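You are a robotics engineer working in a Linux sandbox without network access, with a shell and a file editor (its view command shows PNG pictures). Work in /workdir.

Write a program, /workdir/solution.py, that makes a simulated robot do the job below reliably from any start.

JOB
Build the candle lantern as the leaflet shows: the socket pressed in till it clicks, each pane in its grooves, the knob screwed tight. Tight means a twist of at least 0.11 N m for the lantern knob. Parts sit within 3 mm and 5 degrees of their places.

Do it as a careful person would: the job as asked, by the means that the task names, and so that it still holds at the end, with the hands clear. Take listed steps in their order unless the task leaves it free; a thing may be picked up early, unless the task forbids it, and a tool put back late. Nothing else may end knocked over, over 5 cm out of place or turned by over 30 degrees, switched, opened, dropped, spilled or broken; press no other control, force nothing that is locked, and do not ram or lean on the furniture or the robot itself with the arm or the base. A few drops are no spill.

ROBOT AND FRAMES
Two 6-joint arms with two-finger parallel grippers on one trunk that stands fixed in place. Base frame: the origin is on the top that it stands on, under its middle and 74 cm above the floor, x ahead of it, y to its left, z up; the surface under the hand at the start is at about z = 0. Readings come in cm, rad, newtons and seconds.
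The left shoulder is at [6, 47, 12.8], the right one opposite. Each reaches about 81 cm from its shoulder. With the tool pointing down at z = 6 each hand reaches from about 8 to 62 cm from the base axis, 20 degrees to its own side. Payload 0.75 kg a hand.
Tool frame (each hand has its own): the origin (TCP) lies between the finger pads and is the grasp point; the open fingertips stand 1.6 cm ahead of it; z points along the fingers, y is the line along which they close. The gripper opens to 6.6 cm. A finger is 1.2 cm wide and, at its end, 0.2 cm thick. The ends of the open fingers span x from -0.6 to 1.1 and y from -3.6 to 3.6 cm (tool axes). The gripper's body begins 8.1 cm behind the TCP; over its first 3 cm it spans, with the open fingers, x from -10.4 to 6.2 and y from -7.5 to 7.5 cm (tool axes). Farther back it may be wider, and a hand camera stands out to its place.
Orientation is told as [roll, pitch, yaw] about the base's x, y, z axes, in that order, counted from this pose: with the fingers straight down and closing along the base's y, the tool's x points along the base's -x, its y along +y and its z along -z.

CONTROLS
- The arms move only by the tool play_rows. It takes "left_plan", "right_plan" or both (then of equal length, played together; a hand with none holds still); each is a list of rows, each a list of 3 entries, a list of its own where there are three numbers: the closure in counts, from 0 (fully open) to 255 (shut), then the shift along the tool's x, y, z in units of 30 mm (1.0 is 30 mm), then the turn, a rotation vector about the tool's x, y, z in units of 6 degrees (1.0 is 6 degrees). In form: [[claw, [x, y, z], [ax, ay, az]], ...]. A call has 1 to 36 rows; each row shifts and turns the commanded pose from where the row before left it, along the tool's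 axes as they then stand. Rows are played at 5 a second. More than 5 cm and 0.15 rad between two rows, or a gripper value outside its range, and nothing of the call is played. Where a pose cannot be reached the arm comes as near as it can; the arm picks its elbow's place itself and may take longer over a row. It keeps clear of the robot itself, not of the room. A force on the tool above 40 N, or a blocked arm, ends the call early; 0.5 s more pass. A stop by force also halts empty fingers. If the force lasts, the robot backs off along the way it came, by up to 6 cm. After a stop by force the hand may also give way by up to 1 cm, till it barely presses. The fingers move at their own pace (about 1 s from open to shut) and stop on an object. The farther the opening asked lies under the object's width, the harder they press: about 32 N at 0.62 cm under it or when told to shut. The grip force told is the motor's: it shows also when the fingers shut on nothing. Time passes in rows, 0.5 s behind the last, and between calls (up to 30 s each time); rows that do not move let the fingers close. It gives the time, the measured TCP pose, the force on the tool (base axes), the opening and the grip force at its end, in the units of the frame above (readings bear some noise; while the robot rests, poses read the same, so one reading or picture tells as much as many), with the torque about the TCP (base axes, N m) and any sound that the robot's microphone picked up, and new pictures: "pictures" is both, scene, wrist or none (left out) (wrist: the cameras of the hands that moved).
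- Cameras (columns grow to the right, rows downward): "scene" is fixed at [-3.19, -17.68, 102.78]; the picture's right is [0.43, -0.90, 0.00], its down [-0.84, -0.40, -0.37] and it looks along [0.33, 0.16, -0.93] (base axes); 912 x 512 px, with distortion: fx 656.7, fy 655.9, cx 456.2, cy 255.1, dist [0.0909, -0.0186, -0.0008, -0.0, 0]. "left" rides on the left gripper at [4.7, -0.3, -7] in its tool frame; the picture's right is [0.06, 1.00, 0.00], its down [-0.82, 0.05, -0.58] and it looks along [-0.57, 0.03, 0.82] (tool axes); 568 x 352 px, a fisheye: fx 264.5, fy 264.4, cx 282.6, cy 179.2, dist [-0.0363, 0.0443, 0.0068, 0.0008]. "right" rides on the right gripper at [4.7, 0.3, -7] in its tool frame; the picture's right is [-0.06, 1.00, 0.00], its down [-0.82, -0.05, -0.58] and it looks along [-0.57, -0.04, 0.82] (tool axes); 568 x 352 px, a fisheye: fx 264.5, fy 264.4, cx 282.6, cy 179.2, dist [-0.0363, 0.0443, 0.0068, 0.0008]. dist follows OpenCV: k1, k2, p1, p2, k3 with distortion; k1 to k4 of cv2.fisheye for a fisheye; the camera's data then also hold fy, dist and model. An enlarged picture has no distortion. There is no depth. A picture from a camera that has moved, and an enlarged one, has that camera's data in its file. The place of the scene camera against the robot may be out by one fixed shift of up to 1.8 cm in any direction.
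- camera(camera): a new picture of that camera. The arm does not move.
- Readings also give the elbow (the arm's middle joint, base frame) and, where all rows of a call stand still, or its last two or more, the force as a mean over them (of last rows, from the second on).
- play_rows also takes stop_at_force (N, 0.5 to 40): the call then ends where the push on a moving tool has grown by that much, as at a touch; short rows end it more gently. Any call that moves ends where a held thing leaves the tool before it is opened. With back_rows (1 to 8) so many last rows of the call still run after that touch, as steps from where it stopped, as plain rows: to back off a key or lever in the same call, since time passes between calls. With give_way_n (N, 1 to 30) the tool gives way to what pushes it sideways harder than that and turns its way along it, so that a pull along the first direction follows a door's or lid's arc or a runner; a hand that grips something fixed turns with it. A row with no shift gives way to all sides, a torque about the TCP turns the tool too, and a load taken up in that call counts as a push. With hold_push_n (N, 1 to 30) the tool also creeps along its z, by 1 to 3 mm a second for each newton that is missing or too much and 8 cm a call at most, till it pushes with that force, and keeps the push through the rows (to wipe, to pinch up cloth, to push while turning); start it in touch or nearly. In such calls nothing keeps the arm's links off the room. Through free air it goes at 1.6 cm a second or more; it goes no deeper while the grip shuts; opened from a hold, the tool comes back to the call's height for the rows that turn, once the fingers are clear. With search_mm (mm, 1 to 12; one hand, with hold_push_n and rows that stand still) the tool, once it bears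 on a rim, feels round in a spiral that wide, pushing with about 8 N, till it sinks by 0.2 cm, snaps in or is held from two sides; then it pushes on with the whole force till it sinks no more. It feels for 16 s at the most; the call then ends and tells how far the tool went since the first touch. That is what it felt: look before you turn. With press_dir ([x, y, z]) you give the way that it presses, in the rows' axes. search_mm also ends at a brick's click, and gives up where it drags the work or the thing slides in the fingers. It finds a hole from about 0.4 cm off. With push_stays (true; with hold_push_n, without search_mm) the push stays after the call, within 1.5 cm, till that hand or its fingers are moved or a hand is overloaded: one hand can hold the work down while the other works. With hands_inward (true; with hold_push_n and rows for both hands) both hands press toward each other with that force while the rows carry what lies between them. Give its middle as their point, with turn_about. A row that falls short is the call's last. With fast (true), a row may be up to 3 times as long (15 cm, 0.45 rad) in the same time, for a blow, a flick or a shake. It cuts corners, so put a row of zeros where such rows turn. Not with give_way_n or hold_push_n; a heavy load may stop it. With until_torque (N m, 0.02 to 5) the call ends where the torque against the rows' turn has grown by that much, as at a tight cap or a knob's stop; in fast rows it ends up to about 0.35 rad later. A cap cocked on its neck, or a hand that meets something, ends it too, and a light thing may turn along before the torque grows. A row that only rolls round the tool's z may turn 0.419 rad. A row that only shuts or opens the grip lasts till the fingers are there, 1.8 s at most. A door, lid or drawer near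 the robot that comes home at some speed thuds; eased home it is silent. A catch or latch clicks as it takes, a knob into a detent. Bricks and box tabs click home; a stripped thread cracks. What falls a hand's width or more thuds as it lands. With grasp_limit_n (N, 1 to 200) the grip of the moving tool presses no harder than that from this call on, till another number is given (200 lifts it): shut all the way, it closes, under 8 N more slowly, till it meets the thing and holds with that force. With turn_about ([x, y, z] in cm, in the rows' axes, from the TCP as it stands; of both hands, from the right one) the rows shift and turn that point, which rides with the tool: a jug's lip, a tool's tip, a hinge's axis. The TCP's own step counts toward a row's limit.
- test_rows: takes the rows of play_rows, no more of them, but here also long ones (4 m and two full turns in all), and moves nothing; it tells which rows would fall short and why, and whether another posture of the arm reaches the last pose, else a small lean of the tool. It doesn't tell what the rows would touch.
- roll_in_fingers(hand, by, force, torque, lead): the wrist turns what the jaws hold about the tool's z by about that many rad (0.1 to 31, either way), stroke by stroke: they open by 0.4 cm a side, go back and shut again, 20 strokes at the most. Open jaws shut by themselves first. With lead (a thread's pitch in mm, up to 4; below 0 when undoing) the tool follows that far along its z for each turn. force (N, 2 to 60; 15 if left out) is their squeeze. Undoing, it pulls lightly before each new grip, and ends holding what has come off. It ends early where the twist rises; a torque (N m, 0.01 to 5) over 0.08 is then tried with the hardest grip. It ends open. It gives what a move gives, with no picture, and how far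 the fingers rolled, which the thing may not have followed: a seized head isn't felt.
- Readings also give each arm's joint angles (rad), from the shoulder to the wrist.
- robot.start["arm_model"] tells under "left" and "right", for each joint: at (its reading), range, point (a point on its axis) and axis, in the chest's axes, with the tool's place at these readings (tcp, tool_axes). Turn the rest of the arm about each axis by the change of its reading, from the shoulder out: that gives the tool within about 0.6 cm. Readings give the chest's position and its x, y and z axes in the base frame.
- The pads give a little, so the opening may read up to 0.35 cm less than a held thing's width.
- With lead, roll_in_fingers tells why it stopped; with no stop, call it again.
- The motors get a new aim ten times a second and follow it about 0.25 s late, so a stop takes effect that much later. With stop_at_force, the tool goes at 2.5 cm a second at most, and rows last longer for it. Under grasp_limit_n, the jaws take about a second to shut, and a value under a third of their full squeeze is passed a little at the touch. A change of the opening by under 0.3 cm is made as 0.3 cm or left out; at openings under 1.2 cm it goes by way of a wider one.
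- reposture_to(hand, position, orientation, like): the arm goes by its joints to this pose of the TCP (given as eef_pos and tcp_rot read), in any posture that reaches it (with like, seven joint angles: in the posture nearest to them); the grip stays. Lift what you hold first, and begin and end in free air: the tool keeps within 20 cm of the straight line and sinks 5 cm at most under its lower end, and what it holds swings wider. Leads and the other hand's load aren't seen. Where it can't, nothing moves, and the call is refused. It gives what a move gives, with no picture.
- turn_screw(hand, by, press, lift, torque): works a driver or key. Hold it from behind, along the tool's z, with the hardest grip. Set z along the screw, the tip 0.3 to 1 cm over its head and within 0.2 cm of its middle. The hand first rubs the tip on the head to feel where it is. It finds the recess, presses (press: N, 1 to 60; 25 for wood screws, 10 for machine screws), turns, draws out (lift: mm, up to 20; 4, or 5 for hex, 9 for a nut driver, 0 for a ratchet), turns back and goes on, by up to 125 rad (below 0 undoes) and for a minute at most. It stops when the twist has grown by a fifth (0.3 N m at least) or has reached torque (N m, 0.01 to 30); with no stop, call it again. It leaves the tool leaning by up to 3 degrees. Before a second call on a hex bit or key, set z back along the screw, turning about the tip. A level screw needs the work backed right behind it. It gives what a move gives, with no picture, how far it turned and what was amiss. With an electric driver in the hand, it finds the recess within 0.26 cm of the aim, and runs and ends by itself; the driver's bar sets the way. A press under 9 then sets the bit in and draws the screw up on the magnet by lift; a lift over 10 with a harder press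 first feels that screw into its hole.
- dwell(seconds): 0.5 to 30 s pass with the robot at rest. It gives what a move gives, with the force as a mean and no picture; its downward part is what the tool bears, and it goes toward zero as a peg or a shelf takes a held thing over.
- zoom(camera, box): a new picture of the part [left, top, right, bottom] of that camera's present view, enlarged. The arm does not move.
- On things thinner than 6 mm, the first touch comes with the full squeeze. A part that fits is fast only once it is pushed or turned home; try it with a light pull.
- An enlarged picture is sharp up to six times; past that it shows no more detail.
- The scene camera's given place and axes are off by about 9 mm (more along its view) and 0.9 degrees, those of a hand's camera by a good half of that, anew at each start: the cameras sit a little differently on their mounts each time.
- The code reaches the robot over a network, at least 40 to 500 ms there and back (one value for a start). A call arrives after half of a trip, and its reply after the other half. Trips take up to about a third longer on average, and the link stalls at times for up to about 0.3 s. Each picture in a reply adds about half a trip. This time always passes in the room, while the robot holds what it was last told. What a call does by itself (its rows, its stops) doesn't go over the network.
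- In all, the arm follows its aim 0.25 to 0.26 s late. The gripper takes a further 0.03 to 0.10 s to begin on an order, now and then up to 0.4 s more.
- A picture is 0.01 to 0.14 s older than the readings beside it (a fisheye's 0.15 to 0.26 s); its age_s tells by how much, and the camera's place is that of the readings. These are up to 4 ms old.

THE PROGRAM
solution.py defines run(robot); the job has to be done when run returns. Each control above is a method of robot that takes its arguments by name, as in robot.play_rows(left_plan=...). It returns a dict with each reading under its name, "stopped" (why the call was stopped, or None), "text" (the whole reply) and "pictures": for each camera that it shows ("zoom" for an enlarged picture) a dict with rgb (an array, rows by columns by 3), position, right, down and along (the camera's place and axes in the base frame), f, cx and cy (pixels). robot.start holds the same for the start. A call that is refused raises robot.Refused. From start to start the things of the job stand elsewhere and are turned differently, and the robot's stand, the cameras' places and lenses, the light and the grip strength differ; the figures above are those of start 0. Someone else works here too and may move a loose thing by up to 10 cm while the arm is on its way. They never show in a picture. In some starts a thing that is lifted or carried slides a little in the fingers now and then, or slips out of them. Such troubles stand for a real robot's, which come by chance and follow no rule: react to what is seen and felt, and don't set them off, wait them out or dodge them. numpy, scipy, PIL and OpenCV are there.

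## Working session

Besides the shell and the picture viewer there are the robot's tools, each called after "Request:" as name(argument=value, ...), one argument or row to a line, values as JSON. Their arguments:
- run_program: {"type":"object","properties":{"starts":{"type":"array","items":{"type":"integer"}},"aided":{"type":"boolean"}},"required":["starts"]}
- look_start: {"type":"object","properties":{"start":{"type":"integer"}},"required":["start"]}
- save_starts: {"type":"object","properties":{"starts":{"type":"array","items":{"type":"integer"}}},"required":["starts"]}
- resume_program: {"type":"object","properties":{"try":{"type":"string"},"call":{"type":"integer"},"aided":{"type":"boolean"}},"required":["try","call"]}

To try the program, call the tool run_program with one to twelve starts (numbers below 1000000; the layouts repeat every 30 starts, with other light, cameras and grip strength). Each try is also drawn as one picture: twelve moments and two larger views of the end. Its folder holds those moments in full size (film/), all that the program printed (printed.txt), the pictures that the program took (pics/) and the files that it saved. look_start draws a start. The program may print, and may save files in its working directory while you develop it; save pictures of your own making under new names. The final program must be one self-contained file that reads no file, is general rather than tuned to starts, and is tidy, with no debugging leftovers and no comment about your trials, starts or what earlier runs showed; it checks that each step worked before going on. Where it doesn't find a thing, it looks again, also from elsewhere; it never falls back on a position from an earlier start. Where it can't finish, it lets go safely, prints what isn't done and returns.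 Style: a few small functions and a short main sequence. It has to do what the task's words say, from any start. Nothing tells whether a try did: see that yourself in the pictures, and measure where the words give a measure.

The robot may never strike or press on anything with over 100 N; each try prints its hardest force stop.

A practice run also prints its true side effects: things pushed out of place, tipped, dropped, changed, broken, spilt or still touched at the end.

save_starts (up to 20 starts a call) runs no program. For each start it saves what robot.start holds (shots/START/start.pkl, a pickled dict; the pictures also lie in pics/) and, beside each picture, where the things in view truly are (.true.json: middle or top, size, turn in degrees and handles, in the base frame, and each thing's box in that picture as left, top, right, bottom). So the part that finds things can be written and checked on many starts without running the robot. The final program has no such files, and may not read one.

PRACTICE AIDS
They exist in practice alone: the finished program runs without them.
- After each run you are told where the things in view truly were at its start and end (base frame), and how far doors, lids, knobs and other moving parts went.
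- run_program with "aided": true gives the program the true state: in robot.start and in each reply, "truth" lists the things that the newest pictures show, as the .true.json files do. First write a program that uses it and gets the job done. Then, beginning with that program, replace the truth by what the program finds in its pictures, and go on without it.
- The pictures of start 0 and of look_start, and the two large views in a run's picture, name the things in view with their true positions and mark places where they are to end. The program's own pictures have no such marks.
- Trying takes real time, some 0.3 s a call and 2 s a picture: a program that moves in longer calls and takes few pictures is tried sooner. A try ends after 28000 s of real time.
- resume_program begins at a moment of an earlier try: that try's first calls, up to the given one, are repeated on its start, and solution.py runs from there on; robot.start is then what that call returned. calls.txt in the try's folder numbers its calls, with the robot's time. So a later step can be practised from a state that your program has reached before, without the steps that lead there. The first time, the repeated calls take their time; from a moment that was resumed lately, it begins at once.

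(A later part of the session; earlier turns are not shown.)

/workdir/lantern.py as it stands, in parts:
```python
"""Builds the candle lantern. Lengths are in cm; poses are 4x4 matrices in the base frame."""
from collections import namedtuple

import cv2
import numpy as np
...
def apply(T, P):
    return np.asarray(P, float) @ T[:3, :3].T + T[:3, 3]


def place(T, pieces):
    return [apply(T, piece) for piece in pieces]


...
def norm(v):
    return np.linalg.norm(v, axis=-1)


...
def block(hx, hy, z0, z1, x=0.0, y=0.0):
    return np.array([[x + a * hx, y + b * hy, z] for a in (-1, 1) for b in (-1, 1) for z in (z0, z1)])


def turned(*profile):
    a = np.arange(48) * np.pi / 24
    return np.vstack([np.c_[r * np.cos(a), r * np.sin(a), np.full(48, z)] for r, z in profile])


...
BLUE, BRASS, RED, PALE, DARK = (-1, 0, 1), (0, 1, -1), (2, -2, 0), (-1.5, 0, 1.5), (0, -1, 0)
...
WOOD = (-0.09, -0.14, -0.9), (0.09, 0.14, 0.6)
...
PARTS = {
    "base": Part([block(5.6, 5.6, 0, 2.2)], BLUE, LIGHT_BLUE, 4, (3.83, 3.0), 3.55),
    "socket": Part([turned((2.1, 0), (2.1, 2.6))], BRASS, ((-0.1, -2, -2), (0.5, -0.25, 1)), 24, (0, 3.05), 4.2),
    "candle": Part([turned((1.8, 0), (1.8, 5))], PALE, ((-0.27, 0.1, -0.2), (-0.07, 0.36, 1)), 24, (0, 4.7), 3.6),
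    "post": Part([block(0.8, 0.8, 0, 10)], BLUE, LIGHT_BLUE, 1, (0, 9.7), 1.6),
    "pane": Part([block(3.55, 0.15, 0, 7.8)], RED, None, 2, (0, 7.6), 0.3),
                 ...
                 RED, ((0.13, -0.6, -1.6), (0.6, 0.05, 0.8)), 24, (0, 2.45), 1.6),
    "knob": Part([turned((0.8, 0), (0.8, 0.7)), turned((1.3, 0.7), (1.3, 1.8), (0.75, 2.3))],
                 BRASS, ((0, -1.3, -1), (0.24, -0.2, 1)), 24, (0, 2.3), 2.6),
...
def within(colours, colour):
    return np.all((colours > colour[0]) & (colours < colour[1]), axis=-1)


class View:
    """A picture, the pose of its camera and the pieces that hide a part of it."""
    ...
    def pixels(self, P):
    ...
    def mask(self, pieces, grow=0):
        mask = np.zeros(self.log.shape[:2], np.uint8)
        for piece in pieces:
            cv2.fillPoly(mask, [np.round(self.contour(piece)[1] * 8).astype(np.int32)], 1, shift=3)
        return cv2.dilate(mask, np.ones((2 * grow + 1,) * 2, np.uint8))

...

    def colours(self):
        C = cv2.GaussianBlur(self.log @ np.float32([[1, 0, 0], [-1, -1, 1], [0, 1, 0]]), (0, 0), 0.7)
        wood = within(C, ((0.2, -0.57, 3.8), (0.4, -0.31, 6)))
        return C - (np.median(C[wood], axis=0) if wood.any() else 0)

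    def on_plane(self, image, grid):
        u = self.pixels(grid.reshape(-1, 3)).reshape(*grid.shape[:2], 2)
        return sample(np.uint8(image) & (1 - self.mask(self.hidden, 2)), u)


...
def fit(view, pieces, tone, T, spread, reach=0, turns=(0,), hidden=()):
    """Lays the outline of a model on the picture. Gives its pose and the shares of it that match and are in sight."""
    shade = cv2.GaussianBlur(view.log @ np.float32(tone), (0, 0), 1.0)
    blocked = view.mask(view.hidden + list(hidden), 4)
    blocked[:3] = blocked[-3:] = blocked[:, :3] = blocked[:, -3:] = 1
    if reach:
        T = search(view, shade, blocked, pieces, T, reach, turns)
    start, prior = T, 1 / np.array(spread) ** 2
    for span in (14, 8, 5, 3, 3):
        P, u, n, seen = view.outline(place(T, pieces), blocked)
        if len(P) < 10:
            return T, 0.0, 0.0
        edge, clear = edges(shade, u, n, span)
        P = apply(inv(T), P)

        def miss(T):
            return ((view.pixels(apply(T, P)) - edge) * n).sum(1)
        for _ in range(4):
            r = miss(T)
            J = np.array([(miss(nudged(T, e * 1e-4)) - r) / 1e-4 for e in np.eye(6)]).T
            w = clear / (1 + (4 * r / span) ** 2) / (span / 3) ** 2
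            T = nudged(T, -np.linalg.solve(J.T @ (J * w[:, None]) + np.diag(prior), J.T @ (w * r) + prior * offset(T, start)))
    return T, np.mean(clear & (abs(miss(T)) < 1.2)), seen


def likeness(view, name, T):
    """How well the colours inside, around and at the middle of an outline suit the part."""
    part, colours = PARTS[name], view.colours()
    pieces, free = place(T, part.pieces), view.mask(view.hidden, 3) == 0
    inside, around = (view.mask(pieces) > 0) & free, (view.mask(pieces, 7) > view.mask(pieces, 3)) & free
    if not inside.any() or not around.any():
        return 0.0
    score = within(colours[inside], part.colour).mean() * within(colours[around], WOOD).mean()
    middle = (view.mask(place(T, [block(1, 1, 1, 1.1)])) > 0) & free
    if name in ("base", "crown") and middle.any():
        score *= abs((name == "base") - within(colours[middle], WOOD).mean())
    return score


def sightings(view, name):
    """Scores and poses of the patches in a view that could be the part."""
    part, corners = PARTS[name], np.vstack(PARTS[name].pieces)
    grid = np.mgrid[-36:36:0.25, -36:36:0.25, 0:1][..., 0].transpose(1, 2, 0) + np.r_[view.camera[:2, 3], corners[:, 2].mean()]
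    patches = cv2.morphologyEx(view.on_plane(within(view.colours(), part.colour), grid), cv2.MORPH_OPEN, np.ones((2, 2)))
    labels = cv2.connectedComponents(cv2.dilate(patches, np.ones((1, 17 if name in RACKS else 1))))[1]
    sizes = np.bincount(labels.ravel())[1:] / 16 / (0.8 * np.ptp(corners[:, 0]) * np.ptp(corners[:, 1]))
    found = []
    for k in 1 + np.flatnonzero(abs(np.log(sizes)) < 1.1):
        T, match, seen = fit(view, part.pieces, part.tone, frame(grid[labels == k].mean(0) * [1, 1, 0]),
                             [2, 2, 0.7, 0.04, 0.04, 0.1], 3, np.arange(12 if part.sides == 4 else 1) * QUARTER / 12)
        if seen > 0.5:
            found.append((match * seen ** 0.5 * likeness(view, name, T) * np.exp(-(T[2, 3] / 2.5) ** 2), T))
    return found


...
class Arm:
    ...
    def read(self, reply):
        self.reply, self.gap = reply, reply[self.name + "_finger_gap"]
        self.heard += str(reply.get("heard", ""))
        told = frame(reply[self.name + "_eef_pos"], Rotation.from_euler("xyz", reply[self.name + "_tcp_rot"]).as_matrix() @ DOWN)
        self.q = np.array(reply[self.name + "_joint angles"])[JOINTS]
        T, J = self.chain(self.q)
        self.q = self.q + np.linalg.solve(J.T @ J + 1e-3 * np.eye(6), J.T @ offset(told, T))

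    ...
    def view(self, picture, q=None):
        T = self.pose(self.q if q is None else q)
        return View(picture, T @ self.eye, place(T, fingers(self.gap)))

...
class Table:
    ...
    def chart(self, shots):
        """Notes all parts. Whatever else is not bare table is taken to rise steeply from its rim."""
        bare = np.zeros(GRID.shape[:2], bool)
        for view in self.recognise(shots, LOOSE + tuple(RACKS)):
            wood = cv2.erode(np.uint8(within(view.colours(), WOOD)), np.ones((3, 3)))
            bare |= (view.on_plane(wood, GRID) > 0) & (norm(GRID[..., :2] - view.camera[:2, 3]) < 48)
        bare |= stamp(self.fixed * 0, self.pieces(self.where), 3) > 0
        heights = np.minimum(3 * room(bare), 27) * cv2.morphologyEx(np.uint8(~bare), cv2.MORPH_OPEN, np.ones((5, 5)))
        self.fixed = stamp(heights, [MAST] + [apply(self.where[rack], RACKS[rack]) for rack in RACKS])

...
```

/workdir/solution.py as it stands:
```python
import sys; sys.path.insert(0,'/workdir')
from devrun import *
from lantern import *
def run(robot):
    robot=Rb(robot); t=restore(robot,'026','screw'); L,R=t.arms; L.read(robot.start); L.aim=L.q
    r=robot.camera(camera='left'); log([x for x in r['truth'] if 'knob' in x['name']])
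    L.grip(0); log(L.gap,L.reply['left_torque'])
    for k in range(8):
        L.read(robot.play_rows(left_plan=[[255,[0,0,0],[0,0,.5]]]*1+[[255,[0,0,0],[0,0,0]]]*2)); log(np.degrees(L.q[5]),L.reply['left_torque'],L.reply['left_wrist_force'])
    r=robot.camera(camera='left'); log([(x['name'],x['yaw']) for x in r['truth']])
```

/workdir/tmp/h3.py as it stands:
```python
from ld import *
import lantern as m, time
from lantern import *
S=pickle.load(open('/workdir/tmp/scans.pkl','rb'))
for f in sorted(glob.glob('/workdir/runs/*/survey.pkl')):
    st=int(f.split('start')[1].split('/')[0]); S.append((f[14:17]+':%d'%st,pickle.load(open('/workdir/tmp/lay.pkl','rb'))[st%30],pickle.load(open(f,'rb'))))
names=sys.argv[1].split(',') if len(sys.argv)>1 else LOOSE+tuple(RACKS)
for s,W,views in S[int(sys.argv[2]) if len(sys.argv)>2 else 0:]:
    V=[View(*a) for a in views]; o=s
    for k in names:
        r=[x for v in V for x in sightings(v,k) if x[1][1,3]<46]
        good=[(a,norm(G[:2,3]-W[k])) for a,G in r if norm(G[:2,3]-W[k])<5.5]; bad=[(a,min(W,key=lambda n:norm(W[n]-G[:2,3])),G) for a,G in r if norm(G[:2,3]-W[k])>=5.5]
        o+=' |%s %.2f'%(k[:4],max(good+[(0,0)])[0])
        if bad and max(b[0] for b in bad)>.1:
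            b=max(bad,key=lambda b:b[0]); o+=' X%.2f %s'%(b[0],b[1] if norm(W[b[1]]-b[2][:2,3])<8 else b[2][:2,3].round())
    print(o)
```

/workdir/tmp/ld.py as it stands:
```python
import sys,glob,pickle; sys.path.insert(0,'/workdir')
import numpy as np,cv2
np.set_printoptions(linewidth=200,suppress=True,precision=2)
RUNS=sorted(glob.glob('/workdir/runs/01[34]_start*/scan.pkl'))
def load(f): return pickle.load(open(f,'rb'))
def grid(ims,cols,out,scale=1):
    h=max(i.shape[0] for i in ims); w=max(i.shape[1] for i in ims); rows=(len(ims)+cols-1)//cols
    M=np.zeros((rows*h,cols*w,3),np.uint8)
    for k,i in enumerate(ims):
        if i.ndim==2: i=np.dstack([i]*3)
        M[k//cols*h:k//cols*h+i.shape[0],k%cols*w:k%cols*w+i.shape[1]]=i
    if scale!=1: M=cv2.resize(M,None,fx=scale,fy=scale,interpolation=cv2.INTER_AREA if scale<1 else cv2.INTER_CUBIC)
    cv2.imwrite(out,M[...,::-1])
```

```bash
cd /workdir && python - <<'E'
s=open('lantern.py').read()
s=s.replace("((-0.1, -2, -2), (0.5, -0.25, 1)), 24, (0, 3.05), 4.2)","((-0.1, -2, -2), (0.5, -0.42, 1)), 24, (0, 3.05), 4.2)")
s=s.replace('''    shade = cv2.GaussianBlur(view.log @ np.float32(tone), (0, 0), 1.0)
''','''    shade = view.log @ np.float32(tone)
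    if tone == BRASS:
        shade = np.minimum(shade, 0.45 - view.wood()[1])
    shade = cv2.GaussianBlur(shade, (0, 0), 1.0)
''')
old=s[s.index('    def colours(self):'):s.index('    def on_plane')]
new='''    @cached_property
    def chroma(self):
        return cv2.GaussianBlur(self.log @ np.float32([[1, 0, 0], [-1, -1, 1], [0, 1, 0]]), (0, 0), 0.7)

    @cached_property
    def wood(self):
        bare = within(self.chroma, ((0.2, -0.57, 3.8), (0.4, -0.31, 6)))
        return np.median(self.chroma[bare], axis=0) if bare.any() else np.float32([0.3, -0.44, 4.8])

    def shows(self, colour):
        return within(self.chroma - self.wood, colour)

'''
s=s.replace(old,new).replace("view.wood()[1]","view.wood[1]").replace("from collections import namedtuple\n","from collections import namedtuple\nfrom functools import cached_property\n")
old=s[s.index('def likeness'):s.index('def sightings')]
new='''def likeness(view, name, T):
    """How well the colours inside, around and at the middle of an outline suit the part."""
    part, free = PARTS[name], view.mask(view.hidden, 3) == 0
    pieces, own, wood = place(T, part.pieces), view.shows(part.colour), view.shows(WOOD)

    def share(of, region):
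        return of[region & free].mean() if (region & free).any() else 0.5
    score = share(own, view.mask(pieces) > 0) * share(wood, view.mask(pieces, 7) > view.mask(pieces, 3))
    if name in ("base", "crown"):
        score *= share(wood if name == "crown" else ~wood, view.mask(place(T, [block(1, 1, 1, 1.1)])) > 0)
    return score


'''
s=s.replace(old,new).replace("within(view.colours(), part.colour)","view.shows(part.colour)").replace("within(view.colours(), WOOD)","view.shows(WOOD)")
s=s.replace("    return T, np.mean(clear & (abs(miss(T)) < 1.2)), seen","    slack = max(1.2, 0.035 * view.picture[\"f\"] / norm(apply(T, P.mean(0)) - view.camera[:3, 3]))\n    return T, np.mean(clear & (abs(miss(T)) < slack)), seen")
s=s.replace("turned((1.3, 0.7), (1.3, 1.8), (0.75, 2.3))","turned((1.27, 0.7), (1.27, 1.8), (0.75, 2.3))")
open('lantern.py','w').write(s)
E
cd tmp; python h3.py; cat > h5.py <<'E'
from ld import *
from lantern import *
S=pickle.load(open('scans.pkl','rb')); ims=[]
for s,W,views in S:
    for a in views:
        v=View(*a)
        for sc,G in sightings(v,'knob'):
            if sc>.3:
                u=v.pixels(apply(G,[[0,0,1.5]]))[0]; im=cv2.resize(cv2.getRectSubPix(v.picture['rgb'],(30,30),tuple(u)),None,fx=3.5,fy=3.5,interpolation=2); cv2.putText(im,'%.2f y%.0f'%(sc,G[1,3]),(2,12),0,.4,(255,255,255)); ims.append(im)
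grid(ims,13,'a.png')
E
python h5.py
```

```text
35 |base 0.70 |sock 0.82 X0.17 panes |cand 0.93 |crow 0.70 |roof 0.63 X0.13 [  8. -53.] |cowl 0.99 X0.33 panes |knob 0.64 X0.28 socket |post 0.72 |pane 0.49
37 |base 0.80 |sock 0.70 X0.21 [36. 18.] |cand 0.67 |crow 0.73 |roof 0.77 X0.15 [ 12. -44.] |cowl 0.95 X0.21 [40. -3.] |knob 0.75 X0.77 [42. 43.] |post 0.67 |pane 0.72 X0.18 panes
50 |base 0.83 |sock 0.69 X0.16 cowl |cand 0.73 X0.11 [49. -8.] |crow 0.71 |roof 0.84 X0.13 [ 1. -2.] |cowl 0.90 X0.28 cowl |knob 0.53 X0.37 [34. 44.] |post 0.73 |pane 0.53 X0.14 cowl
51 |base 0.82 |sock 0.67 X0.33 panes |cand 0.79 |crow 0.61 |roof 0.78 X0.12 [ 10. -54.] |cowl 0.98 X0.26 [41.  9.] |knob 0.64 X0.24 socket |post 0.75 |pane 0.65
52 |base 0.79 |sock 0.47 X0.25 panes |cand 0.71 X0.14 [44.  1.] |crow 0.83 |roof 0.90 X0.18 [ 13. -48.] |cowl 0.97 X0.32 [34.  2.] |knob 0.64 X0.33 [28. 34.] |post 0.53 |pane 0.74
54 |base 0.86 |sock 0.73 X0.19 candle |cand 0.95 |crow 0.78 |roof 0.73 X0.12 [3. 1.] |cowl 0.48 X0.23 panes |knob 0.66 X0.25 panes |post 0.75 X0.23 posts |pane 0.60
55 |base 0.87 |sock 0.62 X0.19 [36.  2.] |cand 0.90 X0.19 [45.  1.] |crow 0.67 |roof 0.74 X0.11 [  8. -50.] |cowl 0.73 X0.32 [36.  2.] |knob 0.73 X0.67 [37. 46.] |post 0.73 |pane 0.80 X0.20 panes
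```

View /workdir/tmp/a.png

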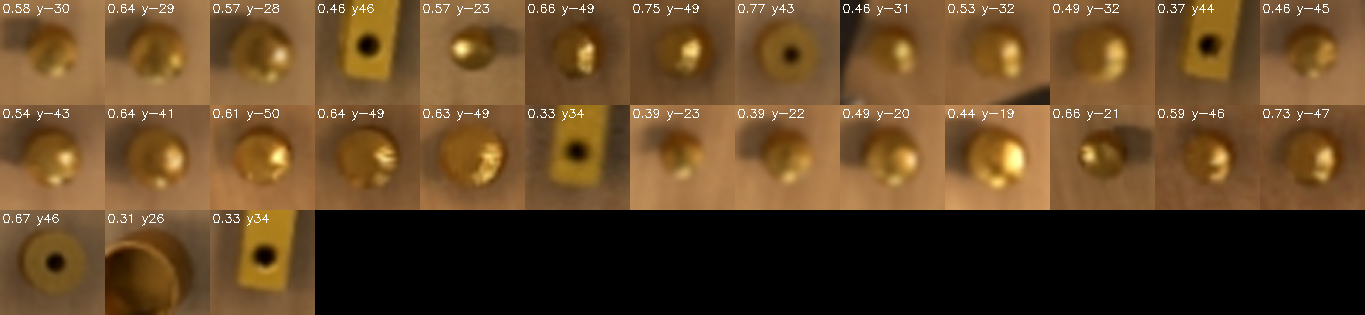

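```bash
cd /workdir && wc -l lantern.py devrun.py solution.py && sed -n 1,420p lantern.py
```

```text
  826 lantern.py
   51 devrun.py
   10 solution.py
  887 total
"""Builds the candle lantern. Lengths are in cm; poses are 4x4 matrices in the base frame."""
from collections import namedtuple
from functools import cached_property

import cv2
import numpy as np
from scipy.spatial.transform import Rotation

QUARTER = np.pi / 2
DOWN = np.diag([-1.0, 1.0, -1.0])


class Trouble(Exception):
    """A step did not work out."""


# ---------------------------------------------------------------- geometry

def frame(p=(0, 0, 0), R=np.eye(3)):
    T = np.eye(4)
    T[:3, :3], T[:3, 3] = R, p
    return T


def rot(v):
    return cv2.Rodrigues(np.array(v, float))[0]


def rotvec(T):
    return Rotation.from_matrix(T[:3, :3]).as_rotvec()


def spin(yaw, p=(0, 0, 0)):
    return frame(p, rot([0, 0, yaw]))


def tool(p, yaw=0.0, lean=0.0):
    return frame(p, rot([0, 0, yaw]) @ rot([0, lean, 0]) @ DOWN)


def inv(T):
    return frame(-T[:3, :3].T @ T[:3, 3], T[:3, :3].T)


def apply(T, P):
    return np.asarray(P, float) @ T[:3, :3].T + T[:3, 3]


def place(T, pieces):
    return [apply(T, piece) for piece in pieces]


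def raised(T, dz):
    return frame((0, 0, dz)) @ T


def nudged(T, step):
    return frame(T[:3, 3] + step[:3], rot(step[3:]) @ T[:3, :3])


def offset(T, start):
    return np.r_[T[:3, 3] - start[:3, 3], rotvec(T @ inv(start))]


def heading(T):
    return np.arctan2(-T[0, 1], T[1, 1])


def upright(T):
    return spin(heading(T), T[:3, 3])


def norm(v):
    return np.linalg.norm(v, axis=-1)


def wrap(angle):
    return (angle + np.pi) % (2 * np.pi) - np.pi


# ---------------------------------------------------------------- the kit

def block(hx, hy, z0, z1, x=0.0, y=0.0):
    return np.array([[x + a * hx, y + b * hy, z] for a in (-1, 1) for b in (-1, 1) for z in (z0, z1)])


def turned(*profile):
    a = np.arange(48) * np.pi / 24
    return np.vstack([np.c_[r * np.cos(a), r * np.sin(a), np.full(48, z)] for r, z in profile])


def fingers(gap, up=0.0):
    """Both fingers in the tool frame, from that far above their tips."""
    one = np.array([[x, gap / 2 + y, 1.6 - s] for s in (up, 6.8)
                    for x in (-0.24 - 0.338 * s, 0.74 + 0.22 * s) for y in (0.089 * s, 0.22 + 0.393 * s)])
    return [one, one * [1, -1, 1]]


# A tone weighs log(red, green, blue) so that the part is brighter than what lies behind it.
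BLUE, BRASS, RED, PALE, DARK = (-1, 0, 1), (0, 1, -1), (2, -2, 0), (-1.5, 0, 1.5), (0, -1, 0)
# A colour is a range of log(red / green), log(blue / green) and log(green), less those of the table.
LIGHT_BLUE = (-0.6, 0.3, -0.9), (-0.27, 0.7, 0.9)
WOOD = (-0.09, -0.14, -0.9), (0.09, 0.14, 0.6)
ROW = (np.arange(4) - 1.5) * 4.6

# pieces: convex hulls, from the middle of the foot; sides: turns that look alike; grasp: y and z of the TCP
Part = namedtuple("Part", "pieces tone colour sides grasp width", defaults=(1, None, 0))
PARTS = {
    "base": Part([block(5.6, 5.6, 0, 2.2)], BLUE, LIGHT_BLUE, 4, (3.83, 3.0), 3.55),
    "socket": Part([turned((2.1, 0), (2.1, 2.6))], BRASS, ((-0.1, -2, -2), (0.5, -0.42, 1)), 24, (0, 3.05), 4.2),
    "candle": Part([turned((1.8, 0), (1.8, 5))], PALE, ((-0.27, 0.1, -0.2), (-0.07, 0.36, 1)), 24, (0, 4.7), 3.6),
    "post": Part([block(0.8, 0.8, 0, 10)], BLUE, LIGHT_BLUE, 1, (0, 9.7), 1.6),
    "pane": Part([block(3.55, 0.15, 0, 7.8)], RED, None, 2, (0, 7.6), 0.3),
    "crown": Part([block(5.6, 1.465, 0, 1.8, y=s) for s in (-4.135, 4.135)]
                  + [block(1.465, 5.6, 0, 1.8, x=s) for s in (-4.135, 4.135)], BLUE, LIGHT_BLUE, 4, (4.135, 2.0), 2.93),
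    "roof": Part([np.vstack([block(5.2, 5.2, 0.6, 0.8), block(1.6, 1.6, 2.5, 2.6)]), turned((1.6, 2.6), (1.6, 4.45))],
                 DARK, ((-0.33, 0.15, -2), (-0.1, 0.45, -0.45)), 4, (0, 4.6), 3.2),
    "cowl": Part([turned((2.5, 0), (2.5, 0.1), (0.8, 0.9)), turned((0.8, 0.9), (0.8, 1.6))],
                 RED, ((0.13, -0.6, -1.6), (0.6, 0.05, 0.8)), 24, (0, 2.45), 1.6),
    "knob": Part([turned((0.8, 0), (0.8, 0.7)), turned((1.27, 0.7), (1.27, 1.8), (0.75, 2.3))],
                 BRASS, ((0, -1.3, -1), (0.24, -0.2, 1)), 24, (0, 2.3), 2.6),
    "posts": Part([block(0.8, 0.8, 2, 10.5, y=y) for y in ROW], BLUE, LIGHT_BLUE),
    "panes": Part([block(3.55, 0.15, 2, 8.3, y=y) for y in ROW], RED, ((0.12, -1, -1), (0.6, -0.1, 0.4))),
}
PARTS.update({f"{kind} {k + 1}": PARTS[kind] for kind in ("post", "pane") for k in range(4)})
LOOSE = ("base", "socket", "candle", "crown", "roof", "cowl", "knob")
RACKS = {"posts": block(1.6, 9.2, 0, 2), "panes": block(4.8, 9.2, 0, 2)}

# The leaflet's steps: the part, its seat from the foot of the base, and how far above that it first meets the lantern.
STEPS = ([("socket", frame((0, 0, 1.1)), 1.1), ("candle", frame((0, 0, 1.4)), 2.3)]
         + [(f"post {k + 1}", spin(k * QUARTER) @ frame((4, -4, 1.0)), 1.2) for k in range(4)]
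         + [(f"pane {k + 1}", spin(k * QUARTER) @ frame((0, -4, 2.2)), 8.8) for k in range(4)]
         + [("crown", frame((0, 0, 10.2)), 0.8), ("roof", frame((0, 0, 11.35)), 0.6),
            ("cowl", frame((0, 0, 15.75)), 2.35), ("knob", frame((0, 0, 18.0)), 0.15)])


# ---------------------------------------------------------------- seeing

def sample(image, u, outside=0.0):
    grid = np.ascontiguousarray(u, np.float32).reshape(len(u), -1, 2)
    values = cv2.remap(image, grid, None, cv2.INTER_LINEAR, borderValue=[outside] * 4)
    return values.reshape(u.shape[:-1] + image.shape[2:])


def within(colours, colour):
    return np.all((colours > colour[0]) & (colours < colour[1]), axis=-1)


class View:
    """A picture, the pose of its camera and the pieces that hide a part of it."""

    def __init__(self, picture, camera, hidden=()):
        self.picture, self.camera, self.hidden = picture, camera, list(hidden)
        self.log = np.log(picture["rgb"].astype(np.float32) + 6)

    def pixels(self, P):
        x, y, z = apply(inv(self.camera), P).T
        lens = self.picture
        if lens.get("model") == "fisheye":
            r = np.hypot(x, y) + 1e-9
            angle = np.minimum(np.arctan2(r, z), 1.5)
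            scale = angle * np.polyval(np.r_[lens["dist"][::-1], 1], angle ** 2) / r
        else:
            scale = 1 / np.maximum(z, 0.5)
        return np.c_[lens["f"] * x * scale + lens["cx"], lens.get("fy", lens["f"]) * y * scale + lens["cy"]]

    def contour(self, piece):
        """Points along the silhouette of a convex piece, with their pixels and outward normals."""
        hull = cv2.convexHull(self.pixels(piece).astype(np.float32), returnPoints=False).ravel()
        ring = piece[np.r_[hull, hull[0]]]
        along = np.r_[0, np.cumsum(np.minimum(norm(np.diff(self.pixels(ring), axis=0)), 600))]
        s = np.linspace(0, along[-1], max(24, int(along[-1] / 4)), endpoint=False) + 0.5
        P, ahead = (np.column_stack([np.interp(s + d, along, c) for c in ring.T]) for d in (0, 0.01))
        u = self.pixels(P)
        tangent = self.pixels(ahead) - u
        return P, u, np.c_[tangent[:, 1], -tangent[:, 0]] / (norm(tangent)[:, None] + 1e-12)

    def mask(self, pieces, grow=0):
        mask = np.zeros(self.log.shape[:2], np.uint8)
        for piece in pieces:
            cv2.fillPoly(mask, [np.round(self.contour(piece)[1] * 8).astype(np.int32)], 1, shift=3)
        return cv2.dilate(mask, np.ones((2 * grow + 1,) * 2, np.uint8))

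    def outline(self, pieces, blocked):
        """The silhouette of several pieces together, and the share of it that is in sight."""
        P, u, n = (np.vstack(c) for c in zip(*map(self.contour, pieces)))
        outer = sample(self.mask(pieces), u + 2.5 * n) == 0
        keep = outer & (sample(blocked, u, 1) == 0)
        return P[keep], u[keep], n[keep], keep.sum() / max(outer.sum(), 1)

    @cached_property
    def chroma(self):
        return cv2.GaussianBlur(self.log @ np.float32([[1, 0, 0], [-1, -1, 1], [0, 1, 0]]), (0, 0), 0.7)

    @cached_property
    def wood(self):
        bare = within(self.chroma, ((0.2, -0.57, 3.8), (0.4, -0.31, 6)))
        return np.median(self.chroma[bare], axis=0) if bare.any() else np.float32([0.3, -0.44, 4.8])

    def shows(self, colour):
        return within(self.chroma - self.wood, colour)

    def on_plane(self, image, grid):
        u = self.pixels(grid.reshape(-1, 3)).reshape(*grid.shape[:2], 2)
        return sample(np.uint8(image) & (1 - self.mask(self.hidden, 2)), u)


def search(view, shade, blocked, pieces, T, reach, turns):
    """The shift over the table and the turn at which an outline meets the most edges."""
    radius = reach * view.picture["f"] / norm(T[:3, 3] - view.camera[:3, 3])
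    step = max(radius / 12, 1.0)
    slope = np.dstack(np.gradient(cv2.GaussianBlur(shade, (0, 0), step / 1.5))[::-1]) * (1 - blocked[..., None]) * (1 + step)
    shifts = np.mgrid[-radius:radius + 0.1:step, -radius:radius + 0.1:step].reshape(2, -1).T
    most, best = 0, T
    for G in (T @ spin(turn) for turn in turns):
        P, u, n, _ = view.outline(place(G, pieces), blocked * 0)
        if len(P) >= 10:
            few = slice(None, None, len(P) // 80 + 1)
            votes = np.clip(-(sample(slope, u[few, None] + shifts) * n[few, None]).sum(2), -0.1, 0.2).mean(0)
            J = (view.pixels(P.mean(0) + np.eye(3)[:2] * 0.1) - view.pixels(P.mean(0)[None])).T / 0.1
            if votes.max() > most:
                most, best = votes.max(), frame(np.r_[np.linalg.solve(J, shifts[votes.argmax()]), 0]) @ G
    return best


def edges(shade, u, n, span):
    """The steepest fall of the shade along each normal, and whether it is a clear one."""
    s = np.arange(-span - 2, span + 3)
    profile = sample(shade, u[:, None] + s[:, None] * n[:, None])
    fall = (profile[:, :-2] - profile[:, 2:]) / 2
    i, k = (fall * np.exp(-(s[1:-1] / span) ** 2 / 2))[:, 1:-1].argmax(1) + 1, np.arange(len(u))
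    a, b, c = fall[k, i - 1], fall[k, i], fall[k, i + 1]
    distance = s[i + 1] + np.clip((a - c) / np.minimum(a - 2 * b + c, -1e-6) / 2, -1, 1)
    return u + distance[:, None] * n, (b > 0.03) & (b >= a) & (b >= c)


def fit(view, pieces, tone, T, spread, reach=0, turns=(0,), hidden=()):
    """Lays the outline of a model on the picture. Gives its pose and the shares of it that match and are in sight."""
    shade = view.log @ np.float32(tone)
    if tone == BRASS:
        shade = np.minimum(shade, 0.45 - view.wood[1])
    shade = cv2.GaussianBlur(shade, (0, 0), 1.0)
    blocked = view.mask(view.hidden + list(hidden), 4)
    blocked[:3] = blocked[-3:] = blocked[:, :3] = blocked[:, -3:] = 1
    if reach:
        T = search(view, shade, blocked, pieces, T, reach, turns)
    start, prior = T, 1 / np.array(spread) ** 2
    for span in (14, 8, 5, 3, 3):
        P, u, n, seen = view.outline(place(T, pieces), blocked)
        if len(P) < 10:
            return T, 0.0, 0.0
        edge, clear = edges(shade, u, n, span)
        P = apply(inv(T), P)

        def miss(T):
            return ((view.pixels(apply(T, P)) - edge) * n).sum(1)
        for _ in range(4):
            r = miss(T)
            J = np.array([(miss(nudged(T, e * 1e-4)) - r) / 1e-4 for e in np.eye(6)]).T
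            w = clear / (1 + (4 * r / span) ** 2) / (span / 3) ** 2
            T = nudged(T, -np.linalg.solve(J.T @ (J * w[:, None]) + np.diag(prior), J.T @ (w * r) + prior * offset(T, start)))
    slack = max(1.2, 0.035 * view.picture["f"] / norm(apply(T, P.mean(0)) - view.camera[:3, 3]))
    return T, np.mean(clear & (abs(miss(T)) < slack)), seen


def likeness(view, name, T):
    """How well the colours inside, around and at the middle of an outline suit the part."""
    part, free = PARTS[name], view.mask(view.hidden, 3) == 0
    pieces, own, wood = place(T, part.pieces), view.shows(part.colour), view.shows(WOOD)

    def share(of, region):
        return of[region & free].mean() if (region & free).any() else 0.5
    score = share(own, view.mask(pieces) > 0) * share(wood, view.mask(pieces, 7) > view.mask(pieces, 3))
    if name in ("base", "crown"):
        score *= share(wood if name == "crown" else ~wood, view.mask(place(T, [block(1, 1, 1, 1.1)])) > 0)
    return score


def sightings(view, name):
    """Scores and poses of the patches in a view that could be the part."""
    part, corners = PARTS[name], np.vstack(PARTS[name].pieces)
    grid = np.mgrid[-36:36:0.25, -36:36:0.25, 0:1][..., 0].transpose(1, 2, 0) + np.r_[view.camera[:2, 3], corners[:, 2].mean()]
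    patches = cv2.morphologyEx(view.on_plane(view.shows(part.colour), grid), cv2.MORPH_OPEN, np.ones((2, 2)))
    labels = cv2.connectedComponents(cv2.dilate(patches, np.ones((1, 17 if name in RACKS else 1))))[1]
    sizes = np.bincount(labels.ravel())[1:] / 16 / (0.8 * np.ptp(corners[:, 0]) * np.ptp(corners[:, 1]))
    found = []
    for k in 1 + np.flatnonzero(abs(np.log(sizes)) < 1.1):
        T, match, seen = fit(view, part.pieces, part.tone, frame(grid[labels == k].mean(0) * [1, 1, 0]),
                             [2, 2, 0.7, 0.04, 0.04, 0.1], 3, np.arange(12 if part.sides == 4 else 1) * QUARTER / 12)
        if seen > 0.5:
            found.append((match * seen ** 0.5 * likeness(view, name, T) * np.exp(-(T[2, 3] / 2.5) ** 2), T))
    return found


# ---------------------------------------------------------------- an arm

JOINTS = [0, 1, 3, 4, 5, 6]
WRIST = (0, 0, -20)
FRICTION = np.array([1.5, 12, 8, 3, 4, 3.5]) / 1000


class Arm:
    """Moves one arm along joint paths, making up for its friction and for the lean of its wrist."""

    def __init__(self, robot, name, obstacles):
        self.robot, self.name, self.side, self.obstacles = robot, name, 1 if name == "left" else -1, obstacles
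        model, chest = robot.start["arm_model"][name], np.array(robot.start["chest position"])
        self.axes = np.array(model["axis"])[JOINTS]
        self.axes /= norm(self.axes)[:, None]
        self.points = np.array(model["point"])[JOINTS] + chest
        self.q0, self.limits = np.array(model["at"])[JOINTS], np.array(model["range"])[JOINTS]
        self.T0 = frame(model["tcp"] + chest, Rotation.from_matrix(np.array(model["tool_axes"]).T).as_matrix())
        self.shoulder, self.lens = self.points[1], robot.start["pictures"][name]
        self.claw, self.lean, self.way, self.load, self.heard = 0, np.zeros(2), np.zeros(6), [], ""
        self.read(robot.start)
        self.aim = self.q
        axes = Rotation.from_matrix(np.c_[self.lens["right"], self.lens["down"], self.lens["along"]]).as_matrix()
        self.eye = inv(self.T) @ frame(self.lens["position"], axes)

    def read(self, reply):
        self.reply, self.gap = reply, reply[self.name + "_finger_gap"]
        self.heard += str(reply.get("heard", ""))
        told = frame(reply[self.name + "_eef_pos"], Rotation.from_euler("xyz", reply[self.name + "_tcp_rot"]).as_matrix() @ DOWN)
        self.q = np.array(reply[self.name + "_joint angles"])[JOINTS]
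        T, J = self.chain(self.q)
        self.q = self.q + np.linalg.solve(J.T @ J + 1e-3 * np.eye(6), J.T @ offset(told, T))

    def chain(self, q):
        T, axes, points = np.eye(4), [], []
        for axis, point, angle in zip(self.axes, self.points, q - self.q0):
            axes.append(T[:3, :3] @ axis)
            points.append(apply(T, point))
            T = T @ frame(point - rot(axis * angle) @ point, rot(axis * angle))
        T = T @ self.T0
        return T, np.c_[np.cross(axes, T[:3, 3] - np.array(points)), axes].T

    def pose(self, q):
        T, J = self.chain(q)
        return nudged(T, np.r_[0, 0, 0, J[3:, 3:5] @ self.lean])

    @property
    def T(self):
        return self.pose(self.q)

    def ik(self, goal, q):
        for _ in range(25):
            T, J = self.chain(q)
            error = offset(goal, nudged(T, np.r_[0, 0, 0, J[3:, 3:5] @ self.lean]))
            if norm(error[:3]) < 0.003 and norm(error[3:]) < 1e-4:
                return q if np.all((q > self.limits[:, 0] + 0.05) & (q < self.limits[:, 1] - 0.05)) else None
            step = np.linalg.lstsq(J, error, rcond=None)[0]
            q = q + step / max(1, abs(step).max() / 0.4)
        return None

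    def bearing(self, T):
        return np.arctan2(*(T[:2, 3] - self.shoulder[:2])[::-1])

    def level(self, T):
        """Learns the lean of the wrist from the seen pose of a level thing, and gives that pose anew."""
        seen = inv(self.T) @ T
        for _ in range(3):
            axes, error = self.chain(self.q)[1][3:5, 3:5], np.cross((self.T @ seen)[:3, 2], [0, 0, 1])[:2]
            self.lean = self.lean + np.linalg.solve(axes.T @ axes + 0.01 * np.eye(2), axes.T @ error)
        return upright(self.T @ seen)

    def play(self, commands, **options):
        rows = []
        for a, b in zip([self.aim] + commands, commands):
            step = offset(self.chain(b)[0], self.chain(a)[0])
            poses = [self.chain(q)[0] for q in np.linspace(a, b, 2 + int(max(norm(step[:3]) / 4.5, norm(step[3:]) / 0.14)))]
            steps = [inv(before) @ after for before, after in zip(poses, poses[1:])]
            rows += [[self.claw, list(s[:3, 3] / 3), list(rotvec(s) / np.radians(6))] for s in steps]
        self.aim = commands[-1]
        for i in range(0, len(rows), 36):
            self.read(self.robot.play_rows(**{self.name + "_plan": rows[i:i + 36]}, **options))
            if self.reply["stopped"]:
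                self.aim = self.q
                break

    def follow(self, path, trust=1.0, **options):
        """Leads each joint by its friction; that share of the miss that is trusted is made up for from now on."""
        commands = []
        for a, b in zip([self.q] + path, path):
            self.way = np.where(abs(b - a) > 1e-4, np.sign(b - a), self.way)
            commands.append(b + self.way * FRICTION)
        self.play(commands + commands[-1:], **options)
        if not self.reply["stopped"]:
            self.aim = self.aim + trust * (self.q - path[-1])

    def joints(self, poses):
        path = [self.q]
        for T in poses:
            path.append(self.ik(T, path[-1]))
            if path[-1] is None:
                raise Trouble("a pose is out of reach")
        return path[1:]

    def move(self, goal, pace=2.5, **options):
        step = offset(goal, self.T)
        self.follow(self.joints(nudged(self.T, s * step) for s in eased(max(norm(step[:3]) / pace, norm(step[3:]) / 0.1))), **options)

    def roll(self, T):
        return wrap(heading(T) - self.bearing(T))

    def stretch(self, T):
        return norm(apply(T, WRIST) - self.shoulder)

    def drawn_in(self, T, limit=58.0):
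        """The pose, shifted along the arm as far as it takes to reach it."""
        *out, up = apply(T, WRIST) - self.shoulder
        reach = np.clip(norm(out), 19, np.sqrt(limit ** 2 - up ** 2))
        return frame(np.r_[np.multiply(out, reach / norm(out) - 1), 0]) @ T

    def route(self, goal, height):
        """Poses that lead up, across and round the mast, and down to the goal."""
        limit = max(58, self.stretch(self.T), self.stretch(goal))
        up, down = ([T] + [self.drawn_in(raised(T, s * rise), limit) for s in eased(abs(rise) / 2.5) if rise > 0]
                    for T in (self.T, goal) for rise in [height - T[2, 3]])
        a, b = (np.r_[T[:3, 3], self.roll(T), rotvec(spin(-heading(T)) @ T @ frame(R=DOWN))] for T in (up[-1], down[-1]))
        across = []
```

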